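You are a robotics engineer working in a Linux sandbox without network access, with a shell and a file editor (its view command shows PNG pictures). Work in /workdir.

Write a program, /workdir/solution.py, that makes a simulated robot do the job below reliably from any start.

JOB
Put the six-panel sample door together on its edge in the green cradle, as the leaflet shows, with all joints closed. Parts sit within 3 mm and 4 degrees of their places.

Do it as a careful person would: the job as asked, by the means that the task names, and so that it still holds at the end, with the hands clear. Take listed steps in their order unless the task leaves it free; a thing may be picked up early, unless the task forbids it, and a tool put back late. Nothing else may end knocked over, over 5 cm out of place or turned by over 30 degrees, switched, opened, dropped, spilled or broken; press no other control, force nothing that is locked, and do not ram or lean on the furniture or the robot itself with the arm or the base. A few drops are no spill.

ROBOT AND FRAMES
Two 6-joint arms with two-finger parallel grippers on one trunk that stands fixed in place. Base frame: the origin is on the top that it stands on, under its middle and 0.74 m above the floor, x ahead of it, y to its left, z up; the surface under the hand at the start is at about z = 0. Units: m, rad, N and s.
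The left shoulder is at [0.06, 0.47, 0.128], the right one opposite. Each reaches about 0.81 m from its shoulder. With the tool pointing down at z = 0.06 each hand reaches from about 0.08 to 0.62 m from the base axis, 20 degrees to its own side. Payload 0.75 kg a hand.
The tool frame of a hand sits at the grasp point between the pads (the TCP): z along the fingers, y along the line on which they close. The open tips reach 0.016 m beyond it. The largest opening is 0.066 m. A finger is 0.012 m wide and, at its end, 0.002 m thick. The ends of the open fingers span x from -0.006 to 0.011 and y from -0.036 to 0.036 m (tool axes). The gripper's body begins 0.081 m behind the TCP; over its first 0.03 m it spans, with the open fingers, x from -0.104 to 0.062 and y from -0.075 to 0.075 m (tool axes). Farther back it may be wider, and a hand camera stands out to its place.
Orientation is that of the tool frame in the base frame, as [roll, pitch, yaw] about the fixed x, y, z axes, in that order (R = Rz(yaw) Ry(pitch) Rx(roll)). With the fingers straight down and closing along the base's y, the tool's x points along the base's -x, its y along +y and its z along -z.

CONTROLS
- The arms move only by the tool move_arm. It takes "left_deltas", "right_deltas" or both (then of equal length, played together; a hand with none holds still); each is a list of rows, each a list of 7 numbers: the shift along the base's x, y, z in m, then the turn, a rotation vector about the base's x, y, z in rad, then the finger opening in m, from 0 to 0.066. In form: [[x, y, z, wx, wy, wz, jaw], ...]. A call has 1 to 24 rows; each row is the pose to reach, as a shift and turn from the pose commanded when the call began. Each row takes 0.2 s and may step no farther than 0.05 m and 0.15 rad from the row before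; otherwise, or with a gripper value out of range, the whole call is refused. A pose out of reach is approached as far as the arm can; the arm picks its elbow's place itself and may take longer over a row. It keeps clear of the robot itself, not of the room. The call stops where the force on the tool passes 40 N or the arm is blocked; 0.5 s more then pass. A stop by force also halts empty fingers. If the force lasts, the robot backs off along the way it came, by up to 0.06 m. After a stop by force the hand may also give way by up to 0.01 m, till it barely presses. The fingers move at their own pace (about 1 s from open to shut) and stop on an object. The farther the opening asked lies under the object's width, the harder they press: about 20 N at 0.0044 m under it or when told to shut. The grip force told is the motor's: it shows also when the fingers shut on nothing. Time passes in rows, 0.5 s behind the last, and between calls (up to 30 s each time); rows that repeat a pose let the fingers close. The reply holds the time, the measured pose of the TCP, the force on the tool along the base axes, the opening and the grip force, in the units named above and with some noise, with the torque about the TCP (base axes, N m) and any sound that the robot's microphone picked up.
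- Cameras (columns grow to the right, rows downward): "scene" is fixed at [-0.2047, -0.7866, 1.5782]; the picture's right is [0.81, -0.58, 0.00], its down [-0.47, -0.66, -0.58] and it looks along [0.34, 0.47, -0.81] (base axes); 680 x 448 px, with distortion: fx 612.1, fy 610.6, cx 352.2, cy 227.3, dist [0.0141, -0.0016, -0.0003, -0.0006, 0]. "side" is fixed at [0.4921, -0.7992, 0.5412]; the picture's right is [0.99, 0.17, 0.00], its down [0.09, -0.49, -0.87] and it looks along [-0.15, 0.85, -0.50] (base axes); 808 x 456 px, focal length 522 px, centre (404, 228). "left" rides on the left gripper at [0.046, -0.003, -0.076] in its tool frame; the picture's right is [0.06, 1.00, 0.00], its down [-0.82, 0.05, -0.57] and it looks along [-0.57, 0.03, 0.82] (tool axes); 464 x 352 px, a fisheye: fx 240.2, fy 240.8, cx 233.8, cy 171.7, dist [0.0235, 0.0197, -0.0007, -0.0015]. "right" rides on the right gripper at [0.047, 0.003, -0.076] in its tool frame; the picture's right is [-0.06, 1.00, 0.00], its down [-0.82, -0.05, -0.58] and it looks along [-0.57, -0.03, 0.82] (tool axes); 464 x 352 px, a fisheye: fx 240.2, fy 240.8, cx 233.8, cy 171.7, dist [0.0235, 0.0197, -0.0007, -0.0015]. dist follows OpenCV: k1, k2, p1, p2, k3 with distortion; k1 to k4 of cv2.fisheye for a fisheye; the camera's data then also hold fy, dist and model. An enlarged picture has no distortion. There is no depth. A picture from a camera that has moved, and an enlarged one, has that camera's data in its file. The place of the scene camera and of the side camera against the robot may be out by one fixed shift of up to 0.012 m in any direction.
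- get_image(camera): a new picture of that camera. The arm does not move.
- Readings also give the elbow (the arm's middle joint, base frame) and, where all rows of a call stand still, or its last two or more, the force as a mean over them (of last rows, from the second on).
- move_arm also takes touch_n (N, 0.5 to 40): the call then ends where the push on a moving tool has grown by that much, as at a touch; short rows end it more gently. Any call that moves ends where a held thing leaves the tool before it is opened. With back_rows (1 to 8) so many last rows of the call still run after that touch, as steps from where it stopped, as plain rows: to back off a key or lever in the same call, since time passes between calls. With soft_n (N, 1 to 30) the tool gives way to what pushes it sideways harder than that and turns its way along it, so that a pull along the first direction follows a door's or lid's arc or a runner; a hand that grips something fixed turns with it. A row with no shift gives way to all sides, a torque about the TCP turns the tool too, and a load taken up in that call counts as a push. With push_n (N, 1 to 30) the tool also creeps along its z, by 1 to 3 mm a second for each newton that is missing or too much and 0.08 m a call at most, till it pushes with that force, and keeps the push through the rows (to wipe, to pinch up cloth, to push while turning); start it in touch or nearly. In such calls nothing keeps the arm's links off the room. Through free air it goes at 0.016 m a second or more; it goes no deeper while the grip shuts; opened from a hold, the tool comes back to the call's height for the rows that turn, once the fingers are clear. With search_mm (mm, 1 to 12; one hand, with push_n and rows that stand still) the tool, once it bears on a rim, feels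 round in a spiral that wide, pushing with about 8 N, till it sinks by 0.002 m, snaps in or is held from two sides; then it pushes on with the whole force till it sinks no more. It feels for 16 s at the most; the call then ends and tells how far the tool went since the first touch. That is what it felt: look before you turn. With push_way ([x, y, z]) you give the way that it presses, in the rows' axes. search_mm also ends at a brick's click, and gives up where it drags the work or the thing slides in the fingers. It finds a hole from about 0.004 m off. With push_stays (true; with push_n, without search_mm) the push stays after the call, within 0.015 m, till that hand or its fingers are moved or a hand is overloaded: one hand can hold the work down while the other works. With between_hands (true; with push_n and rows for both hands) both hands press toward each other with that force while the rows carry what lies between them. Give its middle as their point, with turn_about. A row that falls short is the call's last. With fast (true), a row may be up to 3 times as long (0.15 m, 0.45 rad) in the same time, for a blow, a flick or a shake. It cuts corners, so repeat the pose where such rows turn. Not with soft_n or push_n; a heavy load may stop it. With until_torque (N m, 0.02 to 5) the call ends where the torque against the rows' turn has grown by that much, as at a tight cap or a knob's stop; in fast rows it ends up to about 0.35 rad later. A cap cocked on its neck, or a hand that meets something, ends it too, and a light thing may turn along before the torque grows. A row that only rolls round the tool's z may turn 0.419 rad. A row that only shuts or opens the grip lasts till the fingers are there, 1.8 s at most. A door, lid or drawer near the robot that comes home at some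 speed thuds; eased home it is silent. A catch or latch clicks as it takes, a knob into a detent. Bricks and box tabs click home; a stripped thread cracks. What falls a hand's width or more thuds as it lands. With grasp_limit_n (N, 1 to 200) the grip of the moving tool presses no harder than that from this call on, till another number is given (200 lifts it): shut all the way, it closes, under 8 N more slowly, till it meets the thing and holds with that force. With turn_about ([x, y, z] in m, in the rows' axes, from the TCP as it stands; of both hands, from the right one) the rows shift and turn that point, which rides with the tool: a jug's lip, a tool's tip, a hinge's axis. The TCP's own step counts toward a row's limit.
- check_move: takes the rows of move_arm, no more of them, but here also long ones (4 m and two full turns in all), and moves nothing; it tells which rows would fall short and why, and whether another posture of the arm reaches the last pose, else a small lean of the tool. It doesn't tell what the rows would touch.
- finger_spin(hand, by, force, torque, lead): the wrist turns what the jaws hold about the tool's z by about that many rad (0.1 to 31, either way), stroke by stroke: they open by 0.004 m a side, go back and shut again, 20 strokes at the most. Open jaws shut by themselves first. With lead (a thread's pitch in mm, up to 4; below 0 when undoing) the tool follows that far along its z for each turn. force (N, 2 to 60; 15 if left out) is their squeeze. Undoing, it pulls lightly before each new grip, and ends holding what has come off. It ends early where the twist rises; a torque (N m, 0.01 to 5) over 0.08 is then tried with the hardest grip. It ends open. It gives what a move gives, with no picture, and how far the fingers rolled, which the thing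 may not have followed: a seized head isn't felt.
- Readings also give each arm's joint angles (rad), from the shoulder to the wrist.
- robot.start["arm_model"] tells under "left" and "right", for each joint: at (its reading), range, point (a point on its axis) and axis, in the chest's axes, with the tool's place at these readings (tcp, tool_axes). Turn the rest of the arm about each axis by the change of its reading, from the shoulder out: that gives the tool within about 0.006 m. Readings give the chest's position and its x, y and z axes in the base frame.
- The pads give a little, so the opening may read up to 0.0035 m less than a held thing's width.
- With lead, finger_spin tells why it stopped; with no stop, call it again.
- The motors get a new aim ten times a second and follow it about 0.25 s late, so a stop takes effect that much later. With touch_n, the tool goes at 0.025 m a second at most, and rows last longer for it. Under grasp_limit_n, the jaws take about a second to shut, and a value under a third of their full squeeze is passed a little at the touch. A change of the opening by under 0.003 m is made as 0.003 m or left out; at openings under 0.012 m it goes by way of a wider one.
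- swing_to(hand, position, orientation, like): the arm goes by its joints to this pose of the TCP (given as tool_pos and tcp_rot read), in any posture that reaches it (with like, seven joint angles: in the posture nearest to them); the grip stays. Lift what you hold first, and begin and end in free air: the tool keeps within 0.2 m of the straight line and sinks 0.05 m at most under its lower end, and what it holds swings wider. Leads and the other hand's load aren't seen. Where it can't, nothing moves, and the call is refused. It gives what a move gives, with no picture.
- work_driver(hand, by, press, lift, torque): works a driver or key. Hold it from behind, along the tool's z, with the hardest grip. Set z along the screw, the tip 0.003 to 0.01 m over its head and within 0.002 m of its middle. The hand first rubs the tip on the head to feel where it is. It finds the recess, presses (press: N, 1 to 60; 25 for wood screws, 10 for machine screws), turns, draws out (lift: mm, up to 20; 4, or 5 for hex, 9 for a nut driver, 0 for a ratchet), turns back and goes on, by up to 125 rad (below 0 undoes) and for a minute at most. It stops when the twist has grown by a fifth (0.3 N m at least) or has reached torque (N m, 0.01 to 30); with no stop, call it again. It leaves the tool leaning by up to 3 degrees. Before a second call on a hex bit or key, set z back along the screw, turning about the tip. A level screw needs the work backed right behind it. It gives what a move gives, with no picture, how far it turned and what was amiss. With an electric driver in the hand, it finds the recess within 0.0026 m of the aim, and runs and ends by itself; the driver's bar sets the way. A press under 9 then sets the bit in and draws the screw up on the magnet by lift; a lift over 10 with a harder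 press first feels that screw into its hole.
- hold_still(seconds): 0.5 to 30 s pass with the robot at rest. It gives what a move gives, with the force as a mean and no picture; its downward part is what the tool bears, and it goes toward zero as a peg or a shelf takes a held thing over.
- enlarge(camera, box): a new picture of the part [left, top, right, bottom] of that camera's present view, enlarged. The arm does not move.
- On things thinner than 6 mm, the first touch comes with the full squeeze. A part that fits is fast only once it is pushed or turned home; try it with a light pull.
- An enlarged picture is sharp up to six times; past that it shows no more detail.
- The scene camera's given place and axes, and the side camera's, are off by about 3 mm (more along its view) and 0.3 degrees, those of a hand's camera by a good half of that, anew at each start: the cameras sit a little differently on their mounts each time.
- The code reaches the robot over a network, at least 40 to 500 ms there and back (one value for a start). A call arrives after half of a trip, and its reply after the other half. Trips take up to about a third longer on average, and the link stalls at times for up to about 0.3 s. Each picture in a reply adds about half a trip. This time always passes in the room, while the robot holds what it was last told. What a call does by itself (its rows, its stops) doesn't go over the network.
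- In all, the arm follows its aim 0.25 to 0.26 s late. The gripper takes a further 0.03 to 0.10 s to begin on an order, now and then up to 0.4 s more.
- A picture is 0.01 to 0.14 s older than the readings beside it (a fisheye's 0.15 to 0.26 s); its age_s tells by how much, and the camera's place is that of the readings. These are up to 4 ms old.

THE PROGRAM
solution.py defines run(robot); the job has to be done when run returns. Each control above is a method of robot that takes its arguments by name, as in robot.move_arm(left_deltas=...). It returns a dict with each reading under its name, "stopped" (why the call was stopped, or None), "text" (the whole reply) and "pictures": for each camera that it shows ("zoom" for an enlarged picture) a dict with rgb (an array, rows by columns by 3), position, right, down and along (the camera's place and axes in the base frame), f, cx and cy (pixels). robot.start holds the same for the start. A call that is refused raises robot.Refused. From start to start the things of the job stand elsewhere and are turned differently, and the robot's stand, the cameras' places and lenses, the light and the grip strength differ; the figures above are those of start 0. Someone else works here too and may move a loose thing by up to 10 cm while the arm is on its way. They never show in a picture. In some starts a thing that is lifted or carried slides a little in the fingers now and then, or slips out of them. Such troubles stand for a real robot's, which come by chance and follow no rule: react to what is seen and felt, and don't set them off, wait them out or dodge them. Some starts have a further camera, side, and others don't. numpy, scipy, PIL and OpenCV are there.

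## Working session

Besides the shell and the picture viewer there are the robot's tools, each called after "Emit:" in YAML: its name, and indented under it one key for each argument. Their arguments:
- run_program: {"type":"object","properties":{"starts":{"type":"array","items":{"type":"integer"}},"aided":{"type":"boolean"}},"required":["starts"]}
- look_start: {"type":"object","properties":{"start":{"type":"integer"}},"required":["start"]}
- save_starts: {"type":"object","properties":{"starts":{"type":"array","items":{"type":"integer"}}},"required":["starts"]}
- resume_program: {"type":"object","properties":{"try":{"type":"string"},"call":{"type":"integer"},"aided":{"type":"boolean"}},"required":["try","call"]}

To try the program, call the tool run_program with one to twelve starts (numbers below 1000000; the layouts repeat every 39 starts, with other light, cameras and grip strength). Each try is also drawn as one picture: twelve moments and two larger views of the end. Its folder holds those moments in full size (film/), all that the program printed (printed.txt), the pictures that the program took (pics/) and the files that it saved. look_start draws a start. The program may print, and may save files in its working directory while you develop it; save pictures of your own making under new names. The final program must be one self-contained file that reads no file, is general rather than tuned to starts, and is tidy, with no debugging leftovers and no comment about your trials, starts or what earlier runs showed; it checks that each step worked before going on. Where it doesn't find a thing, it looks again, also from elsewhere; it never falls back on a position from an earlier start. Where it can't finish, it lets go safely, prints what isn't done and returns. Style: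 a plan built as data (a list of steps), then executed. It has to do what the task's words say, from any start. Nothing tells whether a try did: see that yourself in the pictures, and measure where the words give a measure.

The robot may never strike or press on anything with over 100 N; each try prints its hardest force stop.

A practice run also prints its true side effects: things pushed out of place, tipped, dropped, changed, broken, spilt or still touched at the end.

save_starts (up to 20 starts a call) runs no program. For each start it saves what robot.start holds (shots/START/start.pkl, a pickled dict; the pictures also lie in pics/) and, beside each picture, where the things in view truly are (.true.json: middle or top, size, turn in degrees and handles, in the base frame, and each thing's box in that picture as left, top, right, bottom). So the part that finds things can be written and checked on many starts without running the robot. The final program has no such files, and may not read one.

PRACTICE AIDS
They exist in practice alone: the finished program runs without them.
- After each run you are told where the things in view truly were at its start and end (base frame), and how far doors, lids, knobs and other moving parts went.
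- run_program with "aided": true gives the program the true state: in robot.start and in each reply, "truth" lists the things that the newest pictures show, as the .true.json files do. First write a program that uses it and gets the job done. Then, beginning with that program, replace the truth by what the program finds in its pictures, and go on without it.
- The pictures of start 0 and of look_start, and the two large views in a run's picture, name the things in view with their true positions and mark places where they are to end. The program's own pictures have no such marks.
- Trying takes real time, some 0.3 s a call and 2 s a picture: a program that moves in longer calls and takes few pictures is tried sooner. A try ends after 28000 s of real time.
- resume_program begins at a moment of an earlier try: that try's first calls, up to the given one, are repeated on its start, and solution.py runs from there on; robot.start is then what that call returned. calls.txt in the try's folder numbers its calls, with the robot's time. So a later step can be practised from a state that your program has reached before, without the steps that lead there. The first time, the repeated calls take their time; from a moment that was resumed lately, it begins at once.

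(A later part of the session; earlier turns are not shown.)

```bash
cd /workdir; cat dev/wrap.py; cat dev/driver.py; cat dev/lib.py; cat dev/ed.py
```

```text
# dev harness: logs to files, overlays, checkpoints
import os; os.environ['OMP_NUM_THREADS']='1'; os.environ['OPENBLAS_NUM_THREADS']='1'
import sys,time,pickle,traceback,glob; sys.path.insert(0,'/workdir/dev')
from belief0 import *
cv2.setNumThreads(1)
class D: dump=1; sd=0; n=0; clock=0; job=None; truth=None; f=None; depth=0; reply=None; pics=True; t0=time.time()
def log(*a):
    if D.f is None: D.f=open('log.txt','w')
    print(f'{D.n:4d} {D.clock:6.1f} '+' '*D.depth+' '.join(str(x) for x in a),file=D.f,flush=True)
def r1(v,k=1): return '['+' '.join(f'{x:.{k}f}' for x in np.ravel(v))+']'
def six(e): return r1(np.asarray(e)/spread(1,1))
def record(*a):
    with open('rec.pkl','ab') as f: pickle.dump(a,f)
def records(run):
    out=[]
    with open(f'/workdir/runs/{run}/rec.pkl','rb') as f:
        while True:
            try: out.append(pickle.load(f))
            except EOFError: return out
class R:
    def __init__(s,robot,start=None): s.r=robot; s.start=start or robot.start; s.Refused=robot.Refused
    def __getattr__(s,k):
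        def f(**kw):
            o=getattr(s.r,k)(**kw); D.n+=1; D.clock=o.get('clock',D.clock)
            if o.get('truth'): D.truth=o['truth']
            record('call',D.n,k,kw,{a:b for a,b in o.items() if a not in('pictures','truth')},{c:{a:b for a,b in p.items() if a!='rgb'} for c,p in o.get('pictures',{}).items()})
            if k=='move_arm':
                D.reply=o; h='left' if 'left_deltas' in kw else 'right'
                t=[l for l in o['text'].splitlines() if 'sound' in l.lower() or 'short' in l.lower() or 'heard' in l.lower()]
                if o['stopped'] or t: log('!!',h,o['stopped'],t,'F',r1(o[h+'_contact_force']))
            return o
        return f
def short(a):
    if isinstance(a,Step): return a.name
    if isinstance(a,Thing): return a.kind
    if isinstance(a,str): return a
    if isinstance(a,Choice): return f'cost {a.cost:.1f} {a.hand} w{a.grip.width*1e3:.0f} at {r1(carry(a.grip.frame,PAD)*1e3,0)} z{r1(a.grip.frame[:3,2],2)}'+('' if a.meeting is None else f' meet {r1(a.meeting[:3,3]*1e3,0)} next w{a.next_grip.width*1e3:.0f} at {r1(carry(a.next_grip.frame,PAD)*1e3,0)} z{r1(a.next_grip.frame[:3,2],2)}')
    return ''
def traced(cls,name,result=False):
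    f=getattr(cls,name)
    def g(*a,**k):
        log(name,*[short(x) for x in a if short(x)]); D.depth+=1
        try:
            r=f(*a,**k)
            if result: log('->',r)
            return r
        except Trouble as e: log('TROUBLE in',name,e); raise
        finally: D.depth-=1
    setattr(cls,name,g)
    if cls is door: globals()[name]=g
def state(B):
    out=[]; st=getattr(D,'step',None)
    for t in B.things:
        if t.holder or (st and t.place is not None and t not in D.job.placed.values()):
            cr=D.job.door.frame; s=''
            if st and st.kind==t.kind and all(m in D.job.placed for m in st.mates):
                F=inverse(cr)@B.frame(t); G=inverse(cr)@D.job.goal(st)
                e=min((gap(F,G@S) for S in alike(t.kind)),key=lambda e:np.linalg.norm(e[3:]))
                if np.linalg.norm(e[3:])<.5 and np.linalg.norm(e[:2])<.03:
                    J=adjoint(inverse(pose(B.frame(t)[:3,3],cr[:3,:3])))@(B.gain(t)-B.gain(D.job.door))
                    s='off '+six(e)+(' sd '+six(np.sqrt(np.diag(J@B.cov@J.T))) if D.sd else '')
            out.append(s)
    return ' '.join(out)
def freeze(B):
    b=B.copy()
    for t in b.things: t.shape=None
    return b
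def thaw(b):
    for t in b.things: t.shape=SHAPES[t.kind]
    return b
def load_see(run,n):
    b,p,png=pickle.load(open(f'/workdir/runs/{run}/see/{n:04d}.pkl','rb')); p.rgb=cv2.imdecode(png,1).astype(np.float32)+4
    return thaw(b),p
_see=Belief.see
def see(B,pic):
    if D.job is None or B is not D.job.belief or getattr(D,'quiet',0): return _see(B,pic)
    if D.dump:
        os.makedirs('see',exist_ok=True); p=copy.copy(pic); p.rgb=None
        pickle.dump((freeze(B),p,cv2.imencode('.png',np.clip(pic.rgb-3.5,0,255).astype(np.uint8))[1]),open(f'see/{D.n:04d}.pkl','wb'))
    keep={}; _fit=Belief.fit; _take=Belief.take
    def fit(b,p,w): f=_fit(b,p,w); keep.setdefault('f',f); return f
    def take(b,f): keep['2']=f is not keep['f']; keep['f']=f; _take(b,f)
    Belief.fit=fit; Belief.take=take; held={t:t.frame.copy() for t in B.things if t.holder}; tool=B.tool(pic.hand)
    try: sup=_see(B,pic)
    finally: Belief.fit=_fit; Belief.take=_take
    f=keep.get('f')
    if D.pics:
        os.makedirs('ov',exist_ok=True); im=draw(pic,f.edges,f.matched) if f else np.clip(pic.rgb,0,255).astype(np.uint8)
        cv2.putText(im,f'{D.n} {pic.hand[0]}',(4,16),0,.55,(255,255,0),1,cv2.LINE_AA); Image.fromarray(im).save(f'ov/{D.n:04d}.jpg',quality=88)
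    log('see',pic.hand[0]+'2'*keep.get('2',0),' '.join(f"{'*' if t.holder else ''}{t.kind.replace(' ','')[:6]}:{v*10:.0f}" for t,v in sup.items() if t.holder or v<.6),
        'dT',r1(np.array([np.linalg.norm(x) for x in gap(B.tool(pic.hand),tool).reshape(2,3)])/[MM,DEG]),*['slip '+six(gap(t.frame@pose(carry(inverse(F),PAD)),F@pose(carry(inverse(F),PAD)))) for t,F in held.items()],state(B))
    return sup
Belief.see=see
_review=Search.review
def review(s):
    D.quiet=1
    try: _review(s)
    finally: D.quiet=0
Search.review=review
_settle=Arm.settle
def settle_(s,goal,within,focus=np.eye(4),**k):
    n=D.n; e0=gap(s.tool@focus,goal@focus); r=_settle(s,goal,within,focus,**k); log('settle',D.n-n,f'{r:.1f}',six(e0),'->',six(gap(s.tool@focus,goal@focus))); return r
Arm.settle=settle_
_jaw=Arm.set_jaw
def set_jaw(s,o):
    r=_jaw(s,o); log('jaw',s.hand[0],f'{o*1e3:.0f} -> {s.opening*1e3:.1f} F {D.reply[s.hand+"_finger_force"]}'); return r
Arm.set_jaw=set_jaw
_follow=Arm.follow
def follow(s,path,pace=1.0,free=True,**k):
    q0=s.angles; c0=s.chain.solve(s.command)[0]; sag=s.softness.learnt
    r=_follow(s,path,pace,free,**k)
    record('follow',D.n,s.hand,q0,c0,np.array(path[-2:]),None,s.angles,sag,pace,free,getattr(s.belief.held_by(s.hand),'kind',None),r)
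    if not free: log('push',s.hand[0],'lag',six(gap(s.chain.tool(s.angles),s.chain.tool(path[-1]))),'F',r1(D.reply[s.hand+'_contact_force']),state(s.belief))
    return r
Arm.follow=follow
for n in('survey','examine','pick','hand_over','grasp','relocate','find_groove','let_go','press_down','put_down','find_in_door','find_in_hand','check_door','stripes','is_seated'):
    if hasattr(door,n): traced(door,n,n in('stripes','is_seated','check_door'))
_relocate=door.relocate
def relocate(job,step,part):
    checkpoint(job,f'{PLAN_INDEX[step.name]}_{job.belief.things.index(part)}_{D.n}'); log('LOST',part.kind,r1(job.belief.frame(part)[:3,3]*1e3,0))
    old=set(job.belief.things); _relocate(job,step,part)
    for t in set(job.belief.things)-old: log('FOUND',t.kind,r1(t.frame[:3,3]*1e3,0),'up',r1(t.frame[2,:3],2))
door.relocate=relocate; PLAN_INDEX={s.name:i for i,s in enumerate(PLAN)}
traced(Fitting,'approach')
_stroke=Fitting.stroke
def stroke(s,gates):
    log('stroke',[round(g.height*1e3) for g in gates],'aim',r1(s.aim.best(gates)*1e3)); r=_stroke(s,gates); log('stroked',r,r1(s.offsets()*1e3)); return r
Fitting.stroke=stroke
door.print=lambda *a: log('CAUGHT',*a)
def checkpoint(job,tag):
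    rs={h:a.robot for h,a in job.arms.items()}
    for a in job.arms.values(): a.robot=None
    os.makedirs('ck',exist_ok=True); sh=[(t,t.shape) for t in job.belief.things]
    for t,_ in sh: t.shape=None
    pickle.dump((job,D.n),open(f'ck/{tag}.pkl','wb'))
    for t,s in sh: t.shape=s
    for h,a in job.arms.items(): a.robot=rs[h]
    log('CHECKPOINT',tag)
def restore(path,robot=None):
    job,n=pickle.load(open(path,'rb'))
    for t in job.belief.things:
        t.shape=SHAPES[t.kind]
        for k,v in vars(Thing(t.kind,None,None)).items(): vars(t).setdefault(k,v)
    for a in job.arms.values():
        if len(a.softness.cov)==12: a.softness.cov=np.pad(a.softness.cov,(0,6))
    if robot is not None:
        for a in job.arms.values(): a.robot=robot
        D.n=n; D.job=job
    return job
def begin(robot):
    """a new job, or the checkpoint that fits a resumed try"""
    r=R(robot)
    if 'arm_model' in robot.start and robot.start.get('clock',0)<1:
        record('start',{a:b for a,b in robot.start.items() if a!='pictures'},{c:{a:b for a,b in p.items() if a!='rgb'} for c,p in robot.start['pictures'].items()})
        D.job=Bench(r); return D.job,None
    def miss(p):
        b=restore(p).belief; return sum(np.linalg.norm(b.chain[h].tool(b.angles[h])-read_tool(robot.start,h)) for h in HANDS)
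    path=min(open('/workdir/dev/resume.txt').read().split(),key=miss); return restore(path,r),os.path.basename(path)[:-4]

def load_views(run,B,lo,hi):
    """the Views of a run between two call numbers"""
    views=[]; last=None; recs=records(run); first=next(r[1] for r in recs if r[0]=='call')
    files=sorted(glob.glob(f'/workdir/runs/{run}/pics/*_zoom.png'),key=lambda f:int(os.path.basename(f).split('_')[0]))
    calls=[r for r in recs if r[0]=='call']; zooms=[r for r in calls if r[2]=='enlarge']; files=files[len(files)-len(zooms):]; F={r[1]:f for r,f in zip(zooms,files)}
    for _,n,k,kw,o,pics in calls:
        if k=='move_arm': last=o
        elif lo<=n<=hi and last:
            d=dict(pics['zoom'],rgb=np.array(Image.open(F[n]).convert('RGB'))); b=B.copy()
            for h in HANDS: b.angles[h]=b.chain[h].solve(read_tool(last,h))[0]; b.opening[h]=last[h+'_gripper_width']
            v=View(b,Picture(kw['camera'],d)); v.n=n; views.append(v)
    return views
def overlay(B,views,size=None):
    ims=[]
    for v in views:
        f=v.recall(B.copy()).fit(v.picture,range(len(B.things)))
        im=draw(v.picture,f.edges,f.matched) if f else v.picture.rgb.clip(0,255).astype(np.uint8)
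        cv2.putText(im,str(getattr(v,'n','')),(4,16),0,.55,(255,255,0),1,cv2.LINE_AA); ims.append(im)
    return ims
def compare(B,s,skip=()):
    TB=true_bodies(s); pairs=[]
    for t in B.things:
        c=[T for k,T in TB if k==t.kind and np.linalg.norm(t.frame[:3,3]-T[:3,3])<.03]
        if c and not t.holder and t.place is None: pairs.append((t,min(c,key=lambda T:np.linalg.norm(t.frame[:3,3]-T[:3,3]))))
    a=np.array([T[:2,3]@[1,1j] for t,T in pairs]); b=np.array([t.frame[:2,3]@[1,1j] for t,T in pairs]); r=((a-a.mean())*np.conj(b-b.mean())).sum(); r/=abs(r)
    sh=a.mean()-r*b.mean(); G=pose([sh.real,sh.imag,0])@spin(EZ,np.degrees(np.angle(r))); bad=[]; worst=np.zeros(6)
    for t,T in pairs:
        e=min((gap(G@t.frame@S,T) for S in HALF_TURNS),key=lambda e:np.linalg.norm(e[3:]))/spread(1,1)
        if np.abs(e[:3]).max()>2.5 or np.abs(e[3:]).max()>3: bad.append(f'{t.kind}{r1(T[:2,3]*1e3,0)}{r1(e,0)}')
        else: worst=np.maximum(worst,np.abs(e))
    return f'n{len(pairs)} gauge {(a-b).mean()*1e3:.0f} {np.degrees(np.angle(r)):.1f} worst {r1(worst)} BAD {" ".join(bad)}'
import sys; sys.path.insert(0,'/workdir/dev')
from wrap import *
def run(robot):
    job,tag=begin(robot); tag=[int(x) for x in (tag or '0').rstrip('x').split('_')]
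    try:
        if len(tag)>1:
            D.step=PLAN[tag[0]]
            try: door.relocate(job,D.step,job.belief.things[tag[1]])
            except Trouble as e: log('CAUGHT',e)
        for i in range(tag[0],min(15,tag[0]+int(open('/workdir/dev/steps.txt').read()))):
            checkpoint(job,i); D.step=PLAN[i]; log('STEP',i,PLAN[i].name); carry_out(job,PLAN[i])
        if len(job.placed)==15: checkpoint(job,15); print('doubtful',door.check_door(job))
    except Exception as e:
        log(traceback.format_exc()); print('ERR',getattr(D,'step',None) and D.step.name,repr(e)[:200]); checkpoint(job,f'{len(job.placed)}_fail'.replace('_fail','x'))
    try: clear_away(job)
    except Exception as e: log(traceback.format_exc()); print('ERR clearing',repr(e)[:200])
    print('calls',D.n,'real',round(time.time()-D.t0),'cpu',round(time.process_time()))
import glob,os,sys,types
def source(upto='99'):
    return ''.join(open(f).read() for f in sorted(glob.glob('/workdir/src/*.py')) if os.path.basename(f)[:2]<=upto)
def load(path=None):
    m=types.ModuleType('door'); sys.modules['door']=m
    for f in sorted(glob.glob((path or '/workdir/src')+'/*.py')): exec(compile(open(f).read(),f,'exec'),m.__dict__)
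    return m
import re
def sub(f,a,b):
    p='/workdir/src/'+f; s=open(p).read(); assert s.count(a)==1,(f,s.count(a),a[:60]); open(p,'w').write(s.replace(a,b))
def between(f,a,b,new):
    """replaces from a up to (not including) b"""
    p='/workdir/src/'+f; s=open(p).read(); assert s.count(a)==1,(f,s.count(a),a); i=s.index(a); j=s.index(b,i+1) if b else len(s); open(p,'w').write(s[:i]+new+s[j:])
```

```bash
cd /workdir; cat src/00_head.py src/10_shapes.py src/20_kin.py
```

```text
"""Puts the six-panel sample door together on its edge in the green cradle.

The arms are soft and their readings are off by degrees, so everything is done by sight.
One Kalman filter (Belief) holds the errors of the arms and cameras and the pose of every
thing. Each picture updates it by fitting the things' edges. The leaflet's steps are data
(PLAN); for each of them a planner picks grips and hand-overs, and the result is checked.
"""
import copy
import functools
import itertools
from dataclasses import dataclass, replace

import cv2
import numpy as np
from scipy.sparse.csgraph import dijkstra
from scipy.spatial import ConvexHull
from scipy.spatial.transform import Rotation
from scipy.special import ndtr

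MM = 1e-3
DEG = np.pi / 180
HANDS = ("left", "right")
EX, EY, EZ = np.eye(3)


class Trouble(Exception):
    """A step did not work out; the message says what was seen or felt."""


class NoWay(Trouble):
    """An arm cannot get to a posture without coming too near to something."""


class Lost(Trouble):
    """A part is not where it was believed to be."""

    def __init__(self, part):
        super().__init__(f"the {part.kind} is not where it was")
        self.part = part


# ---------------------------------------------------------------- rigid motions

def unit(v):
    return v / (np.linalg.norm(v, axis=-1, keepdims=True) + 1e-12)


def skew(v):
    return np.array([[0, -v[2], v[1]], [v[2], 0, -v[0]], [-v[1], v[0], 0]])


def turn(vector):
    """The rotation matrix of a rotation vector."""
    angle = np.linalg.norm(vector)
    k = skew(np.asarray(vector) / (angle + 1e-15))
    return np.eye(3) + np.sin(angle) * k + (1 - np.cos(angle)) * k @ k


def turn_of(matrix):
    return Rotation.from_matrix(matrix[:3, :3]).as_rotvec()


def pose(place=(0, 0, 0), axes=np.eye(3)):
    result = np.eye(4)
    result[:3, :3], result[:3, 3] = axes, place
    return result


def poses(places, axes):
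    result = np.tile(np.eye(4), (len(places), 1, 1))
    result[:, :3, :3], result[:, :3, 3] = axes, places
    return result


def random_poses(random, places):
    return poses(places, Rotation.from_quat(random.normal(size=(len(places), 4))).as_matrix())


def spin(axis, degrees):
    return pose(axes=turn(np.asarray(axis) * degrees * DEG))


def inverse(frame):
    return pose(-frame[:3, :3].T @ frame[:3, 3], frame[:3, :3].T)


def carry(frame, points):
    return np.asarray(points) @ frame[:3, :3].T + frame[:3, 3]


def nudge(six):
    """The pose of a small shift and turn."""
    return pose(six[:3], turn(six[3:]))


def shifted(frame, by):
    return pose(frame[:3, 3] + by, frame[:3, :3])


def gap(goal, now):
    """The shift and the turn (base axes) that take one pose to another."""
    return np.r_[goal[:3, 3] - now[:3, 3], turn_of(goal[:3, :3] @ now[:3, :3].T)]


def moved(frame, six):
    return pose(frame[:3, 3] + six[:3], turn(six[3:]) @ frame[:3, :3])


def adjoint(frame):
    """Maps a twist (shift, turn) in a frame's own axes to one about the base origin."""
    axes = frame[:3, :3]
    result = np.zeros((6, 6))
    result[:3, :3] = result[3:, 3:] = axes
    result[:3, 3:] = skew(frame[:3, 3]) @ axes
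    return result


def spread(shift_mm, turn_deg):
    """Six standard deviations, from mm and degrees."""
    return np.r_[np.broadcast_to(shift_mm, 3) * MM, np.broadcast_to(turn_deg, 3) * DEG]


# ---------------------------------------------------------------- shapes
# A part's own axes are those it has in the door: x along the stiles, y through, z up.

TABLE, OAK, WALNUT, GREEN, STEEL, PAPER, ROBOT, ROOM = range(8)


class Boxes:
    """Boxes that stand for bodies when paths are checked. The frames may have a leading axis of postures."""

    def __init__(self, frames, half):
        self.frames, self.half = frames, half

    @staticmethod
    def around(pieces):
        low, high = (np.array([end(piece, axis=0) for piece in pieces]) * MM for end in (np.min, np.max))
        return Boxes(np.array([pose(middle) for middle in (low + high) / 2]), (high - low) / 2)

    @staticmethod
    def join(groups):
        return Boxes(np.concatenate([group.frames for group in groups], axis=-3),
                     np.vstack([group.half for group in groups]))

    def at(self, frames):
        return Boxes(frames[..., None, :, :] @ self.frames, self.half)

    def clearance(self, others, most=0.04):
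        """For each posture, a lower bound of the distance from the other boxes (separating axes)."""
        frames = self.frames.reshape(-1, len(self.half), 4, 4)
        axes_b = others.frames[:, :3, :3]
        middles = np.tensordot(frames[..., :3, 3], axes_b, (2, 1)) - (others.frames[:, None, :3, 3] @ axes_b)[:, 0]
        outside = np.maximum(np.abs(middles) - others.half, 0)
        k, a, b = np.nonzero((outside ** 2).sum(-1) < (most + np.linalg.norm(self.half, axis=1)[:, None]) ** 2)
        own = frames[k, a, :3, :3].transpose(0, 2, 1) @ axes_b[b]
        crossed = unit(np.cross(own[:, :, None], np.eye(3)).reshape(-1, 9, 3) + 1e-6)
        axes = np.concatenate([np.broadcast_to(np.eye(3), own.shape), own, crossed], axis=1)
        apart = (np.abs(axes @ middles[k, a, b, :, None]) - np.abs(axes) @ others.half[b, :, None]
                 - np.abs(axes @ own.transpose(0, 2, 1)) @ self.half[a, :, None]).max((1, 2), initial=-1)
        result = np.full(len(frames), most)
        np.minimum.at(result, k, apart)
        return result


class Shape:
    """A union of convex pieces, each given by its corners in mm."""

    def __init__(self, pieces, material, boxes=None):
        self.boxes = boxes or Boxes.around(pieces)
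        self.pieces = [np.asarray(piece, float) * MM for piece in pieces]
        materials = np.broadcast_to(material, len(pieces))
        planes, edges, sides = [], [], []
        for corners in self.pieces:
            faces = ConvexHull(corners).equations
            faces = faces[np.unique(np.round(faces, 5) + 0.0, axis=0, return_index=True)[1]]
            on_face = np.abs(corners @ faces[:, :3].T + faces[:, 3]) < 1e-6
            for a, b in itertools.combinations(range(len(corners)), 2):
                shared = np.flatnonzero(on_face[a] & on_face[b])
                if len(shared) > 1:
                    edges.append(corners[[a, b]])
                    sides.append(faces[shared[:2]])
            planes.append(faces)
        counts = [len(faces) for faces in planes]
        self.first = np.cumsum([0] + counts[:-1])
        self.piece_of = np.repeat(np.arange(len(counts)), counts)
        self.material = materials[self.piece_of]
        self.planes, self.edges, self.sides = np.vstack(planes), np.array(edges), np.array(sides)
        every = np.vstack(self.pieces)
        self.low, self.high = every.min(0), every.max(0)
        self.corners = np.array(list(itertools.product(*zip(self.low, self.high))))
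        self.weight = 6700 * sum(ConvexHull(corners).volume for corners in self.pieces)     # N, if it is of wood
        self.levers = np.hypot(np.roll(self.high, 1), np.roll(self.high, 2))    # its farthest reach from each axis

    def apart(self, frame, another):
        """How far its corners lie apart at the most in two poses."""
        return np.linalg.norm(carry(frame, self.corners) - carry(another, self.corners), axis=1).max()

    def skin(self):
        """Points spread over the faces of its box, and outward vectors as long as each point's share of the area."""
        random, count, half = np.random.default_rng(0), 150, self.boxes.half[0]
        areas = 8 * half.prod() / half
        outward = random.choice(np.eye(3), count, p=areas / areas.sum()) * np.resize([1, -1], (count, 1))
        return np.where(outward, outward, random.uniform(-1, 1, (count, 3))) * half, outward * areas.sum() / count

    def cast(self, origin, rays):
        """How far each ray goes before it hits the shape, and the plane that it hits."""
        depth, plane = np.full(len(rays), np.inf), np.zeros(len(rays), int)
        a, b = (self.low - origin) / (rays + 1e-12), (self.high - origin) / (rays + 1e-12)
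        near = np.flatnonzero(np.maximum(np.minimum(a, b).max(1), 0) < np.maximum(a, b).min(1))
        if len(near):
            slope = self.planes[:, :3] @ rays[near].T + 1e-12
            t = -(self.planes[:, :3] @ origin + self.planes[:, 3])[:, None] / slope
            entries = np.where(slope < 0, t, -np.inf)
            enter = np.maximum.reduceat(entries, self.first)
            leave = np.minimum.reduceat(np.where(slope > 0, t, np.inf), self.first)
            enter[(enter > leave) | (enter < 0)] = np.inf
            piece = enter.argmin(0)
            depth[near] = enter.min(0)
            plane[near] = np.where(self.piece_of[:, None] == piece, entries, -np.inf).argmax(0)
        return depth, plane


def block(x, y, z):
    """A box from three ranges; a single number stands for minus to plus that."""
    return np.array(list(itertools.product(*[(-r, r) if np.isscalar(r) else r for r in (x, y, z)])), float)


def chamfered(x, y, z, bevel):
    outer = block(x, y, z)
    inward = np.sign(outer.mean(0) - outer) * bevel
    return np.vstack([outer + inward * (1 - axis) for axis in np.eye(3)])


def mirrored(pieces, *axes):
    for axis in axes:
        pieces = pieces + [piece * (1 - 2 * axis) for piece in pieces]
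    return pieces


HALF_THICK, HALF_GROOVE, GROOVE_DEPTH, HALF_TENON = 10, 3.4, 7.5, 3.0
SHOULDER, RAIL_END = 63, 83
END_RAIL_X, MIDDLE_RAIL_X, BAY_X = 182, 44, 112
CRADLE_FLOOR = 12


def cheeks(x, z):
    """The two boards on either side of a groove."""
    return mirrored([block(x, (HALF_GROOVE, HALF_THICK), z)], EY)


def stile_shape():
    floor, deep = 16 - GROOVE_DEPTH, -6
    marks = [MIDDLE_RAIL_X - 9.5, MIDDLE_RAIL_X + 9.5, END_RAIL_X - 11.5, END_RAIL_X + 11.5, 200]
    half = [block(span, HALF_GROOVE, (-16, top))
            for span, top in zip(zip(marks, marks[1:]), (deep, floor, deep, 16))]
    return Shape(cheeks(200, 16) + [block(marks[0], HALF_GROOVE, (-16, floor))] + mirrored(half, EX), OAK,
                 Boxes.around([block(200, HALF_THICK, 16)]))


def rail_shape(half_width, half_tenon, grooves):
    """A rail with one groove has it on its +x side."""
    core = half_width - GROOVE_DEPTH
    body = block((-core if grooves == 2 else -half_width, core), HALF_GROOVE, SHOULDER)
    tenon = chamfered(half_tenon, HALF_TENON, (SHOULDER - 2, RAIL_END), 1.8)
    return Shape(cheeks(half_width, SHOULDER) + [body] + mirrored([tenon], EZ), OAK,
                 Boxes.around([block(half_width, HALF_THICK, SHOULDER), block(half_tenon, HALF_TENON, RAIL_END)]))


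def muntin_shape(half_length):
    stub = chamfered((half_length - 2, half_length + 6.5), HALF_TENON, 5.3, 1.8)
    body = block(half_length, HALF_GROOVE, 12 - GROOVE_DEPTH)
    return Shape(cheeks(half_length, 12) + [body] + mirrored([stub], EX), OAK,
                 Boxes.around([block(half_length, HALF_THICK, 12), block(half_length + 6.5, HALF_TENON, 5.3)]))


def panel_shape(half_length):
    field = np.vstack([block(half_length - 8.5, 3, 23.5), block(half_length - 18, 7, 14.2)])
    return Shape([chamfered(half_length, 3, 32.1, 1.1), field], WALNUT)


def cradle_shape():
    floor = CRADLE_FLOOR
    cheek = [(x, y, z) for x in (119.7, 179.7)
             for y, z in ((10.3, floor), (10.3, 27), (12.8, 33.2), (22, 33.2), (28.3, floor))]
    stop = [(x, y, z) for y in (-20, 20)
            for x, z in ((200.3, floor), (200.3, 24), (203.3, 30.2), (214.6, 30.2), (214.6, floor))]
    screw = [(197.7 + 4.5 * np.cos(a), 27 + 4.5 * np.sin(a), z) for a in np.arange(8) * np.pi / 4 for z in (floor, 15)]
    green = [block(214.6, 35, (0, floor))] + mirrored([np.array(cheek)], EX, EY) + mirrored([np.array(stop)], EX)
    return Shape(green + mirrored([np.array(screw)], EX, EY), [GREEN] * len(green) + [STEEL] * 4, Boxes.around(green))


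SLOTS = (-48, 0, 48)


def rest_shape():
    ribs = [block(68, (slot + side * 3.4, slot + side * 12.3), (10, 19)) for slot in SLOTS for side in (-1, 1)]
    return Shape([block(68, 68, (0, 10))] + ribs, OAK, Boxes.around([block(68, 68, (0, 19))]))


def leaflet_shape():
    tent = [(x, y, z) for x in (-210, 210) for y, z in ((-97, 0), (97, 0), (97, 265), (88, 265))]
    sheet = Boxes.around([block(210, (0, 60), (0, 325))]).at(pose([0, -0.097, 0]) @ spin(EX, -35))
    return Shape([tent], PAPER, Boxes.join([sheet, Boxes.around([block(210, (20, 97), (0, 165))])]))


SHAPES = {
    "stile": stile_shape(), "end rail": rail_shape(18, 11, 1), "middle rail": rail_shape(16, 9, 2),
    "long muntin": muntin_shape(51.4), "short muntin": muntin_shape(27.4),
    "large panel": panel_shape(58.5), "small panel": panel_shape(34.5),
    "cradle": cradle_shape(), "rest": rest_shape(), "leaflet": leaflet_shape(),
}

# The hand in tool axes. A finger's inner face is at y = 0; it is a V of two legs on a root.
FINGER = Shape([
    np.vstack([block((-6, 11), (-1, 4), (17,)), block((-9, 14), (-1, 10), (2,))]),
    np.vstack([block((-9, 2), (-1, 10), (2,)), block((-30, -18), (-1, 26), (-56,))]),
    np.vstack([block((2, 14), (-1, 10), (2,)), block((23, 36), (-1, 26), (-56,))]),
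    block((-30, 36), (-1, 27), (-83, -50))], ROBOT,
    Boxes.around([block((-6, 11), (0, 4), (10, 16)), block((-8, 13), (0, 8), (0, 10)),
                  block((-13, 18), (0, 12), (-14, 0)), block((-18, 23), (0, 16), (-28, -14)),
                  block((-23, 29), (0, 20), (-42, -28)), block((-29, 35), (0, 25), (-83, -42))]))
PALM = Shape([block((-22, 28), 75, (-111, -81)), block((-28, 28), 35, (-215, -111)),
              block((-104, -24), 26, (-150, -95))], ROBOT)
PAD, TIP = np.array([[2.5, 0, 8], [2.5, 0, 16]]) * MM      # the middle of the pads, and their end
DOWNWARD = np.diag([-1.0, 1.0, -1.0])
LENS = Shape([block((36, 62), 15, (-96, -71))], ROBOT)
# The arm's links from the shoulder, with the arm stretched upward.
UPPER_ARM = Shape([block((-25, 25), 25, (110, 270)), block((-25, 95), 50, (265, 335))], ROBOT)
FOREARM = Shape([block((35, 85), 50, (290, 360)), block((28, 92), 32, (360, 610))], ROBOT)
FOOT = Boxes.around([block(110, 110, (-128, -116)), block((-190, 75), 75, (-116, -50)), block(45, 55, (-50, 25))])
SLAB = Boxes.around([block(2000, 2000, (-200, 0))])
POST = Boxes.around([block((-200, 45), 50, (0, 700))])
WALLS = Boxes.around([block((0, 200), 2000, (0, 1000)), block(2000, (0, 200), (0, 1000))])  # about their corner


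def finger_frames(opening):
    return pose([0, opening / 2, 0]), pose([0, -opening / 2, 0], np.diag([1.0, -1.0, 1.0]))


def hand_boxes(opening):
    return Boxes.join([PALM.boxes, LENS.boxes] + [FINGER.boxes.at(frame) for frame in finger_frames(opening)])


# ---------------------------------------------------------------- kinematics

JOINTS = [0, 1, 3, 4, 5, 6]          # the third of the seven readings is no joint
JOINT_AXES = np.array([EZ, EY, EY, EZ, EY, EZ])     # with the arm stretched upward


def joint_motions(axes, points, angles):
    """How each link has moved when the joints have turned by these angles (any leading axes)."""
    angles = np.asarray(angles)
    frame, frames = np.eye(4), []
    for i, (axis, point) in enumerate(zip(axes, points)):
        k, angle = skew(axis), angles[..., i, None, None]
        step = np.broadcast_to(np.eye(4), angles.shape[:-1] + (4, 4)).copy()
        step[..., :3, :3] += np.sin(angle) * k + (1 - np.cos(angle)) * (k @ k)
        step[..., :3, 3] = point - step[..., :3, :3] @ point
        frame = frame @ step
        frames.append(frame)
    return frames


class Chain:
    """One arm as its motors know it: waist, shoulder and elbow in a plane, then a spherical wrist."""

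    def __init__(self, start, hand):
        model = start["arm_model"][hand]
        axes, points, at, self.range = (np.array(model[key])[JOINTS] for key in ("axis", "point", "at", "range"))
        self.shoulder = points[1] + start["chest position"]
        upper = carry(joint_motions(unit(axes), points, -at)[1], points[2]) - points[1]
        self.upper, self.kink = np.hypot(upper[0], upper[2]), np.arctan2(upper[0], upper[2])
        self.fore, self.hand = np.linalg.norm([points[4] - points[2], model["tcp"] - points[4]], axis=1)
        elbow = self.shoulder + upper * [1, 0, 1]
        self.points = np.array([self.shoulder] * 2 + [elbow] + [elbow + self.fore * EZ] * 3)
        self.home = pose(self.points[-1] + self.hand * EZ)

    def links(self, angles):
        """The poses of the upper arm, the forearm and the tool."""
        motions = joint_motions(JOINT_AXES, self.points, angles)
        return motions[1] @ pose(self.shoulder), motions[2] @ pose(self.shoulder), motions[5] @ self.home

    def tool(self, angles):
        return self.links(angles)[2]

    def twists(self, angles):
        """Columns: each joint's twist about the base origin."""
        motions = np.array(joint_motions(JOINT_AXES, self.points, angles))
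        axes = (motions[:, :3, :3] @ JOINT_AXES[..., None])[..., 0]
        points = (motions[:, :3, :3] @ self.points[..., None])[..., 0] + motions[:, :3, 3]
        return np.vstack([np.cross(points, axes).T, axes.T])

    def torques(self, angles, load):
        """What the joints have to bear, from the weights (N) at the elbow, the wrist and the tool."""
        motions = joint_motions(JOINT_AXES, self.points, angles[..., None, :] + 1e-6 * np.eye(7, 6))
        weights = (1, self.points[2], 5.2), (2, self.points[4], 5.65), (5, self.home[:3, 3], 2.5 + load)
        energy = sum(weight * motions[link][..., 2, :] @ np.r_[point, 1] for link, point, weight in weights)
        return (energy[..., :6] - energy[..., 6:]) / 1e-6

    def solve(self, tools):
        """Joint angles for a stack of poses (elbow up, wrist bent forward), and the reach to spare in m."""
        tools = np.asarray(tools)
        wrist = tools[..., :3, 3] - self.hand * tools[..., :3, 2] - self.shoulder
        waist = np.arctan2(wrist[..., 1], wrist[..., 0])
        length = np.linalg.norm(wrist, axis=-1)
        lean = np.arctan2(np.hypot(wrist[..., 0], wrist[..., 1]), wrist[..., 2])
        a, b = self.upper, self.fore
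        shoulder = lean - np.arccos(np.clip((a * a + length ** 2 - b * b) / (2 * a * length), -1, 1)) - self.kink
        pitch = lean + np.arccos(np.clip((b * b + length ** 2 - a * a) / (2 * b * length), -1, 1))
        cw, sw, cp, sp = np.cos(waist), np.sin(waist), np.cos(pitch), np.sin(pitch)
        forearm = np.stack([np.stack([cw * cp, sw * cp, -sp], -1), np.stack([-sw, cw, 0 * cw], -1),
                            np.stack([cw * sp, sw * sp, cp], -1)], -2)
        rest = forearm @ tools[..., :3, :3]
        return np.stack([waist, shoulder, pitch - shoulder, np.arctan2(rest[..., 1, 2], rest[..., 0, 2]),
                         np.arccos(np.clip(rest[..., 2, 2], -1, 1)),
                         np.arctan2(rest[..., 2, 1], -rest[..., 2, 0])], -1), a + b - length

    def strain(self, angles, spare, reserve=0.0):
        """The cost of postures: it grows toward the ends of joints and reach and toward a straight wrist."""
        room = np.minimum(angles - self.range[:, 0], self.range[:, 1] - angles).min(-1)
        bend, roll = angles[..., 4], angles[..., 5]
        housing = 0.104 * np.maximum(-np.cos(roll), 0) + 0.026 * np.abs(np.sin(roll))   # stands out toward the forearm
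        slack = np.stack([room - 0.08, (spare - 0.010) * 8, bend - 0.25,
                          np.pi / 2 + np.arctan2(0.05, housing) - np.arcsin(0.035 / np.hypot(0.05, housing)) - bend])
        return np.where(slack.min(0) > reserve, np.exp(-np.maximum(slack, 0) / 0.2).sum(0), np.inf)
```

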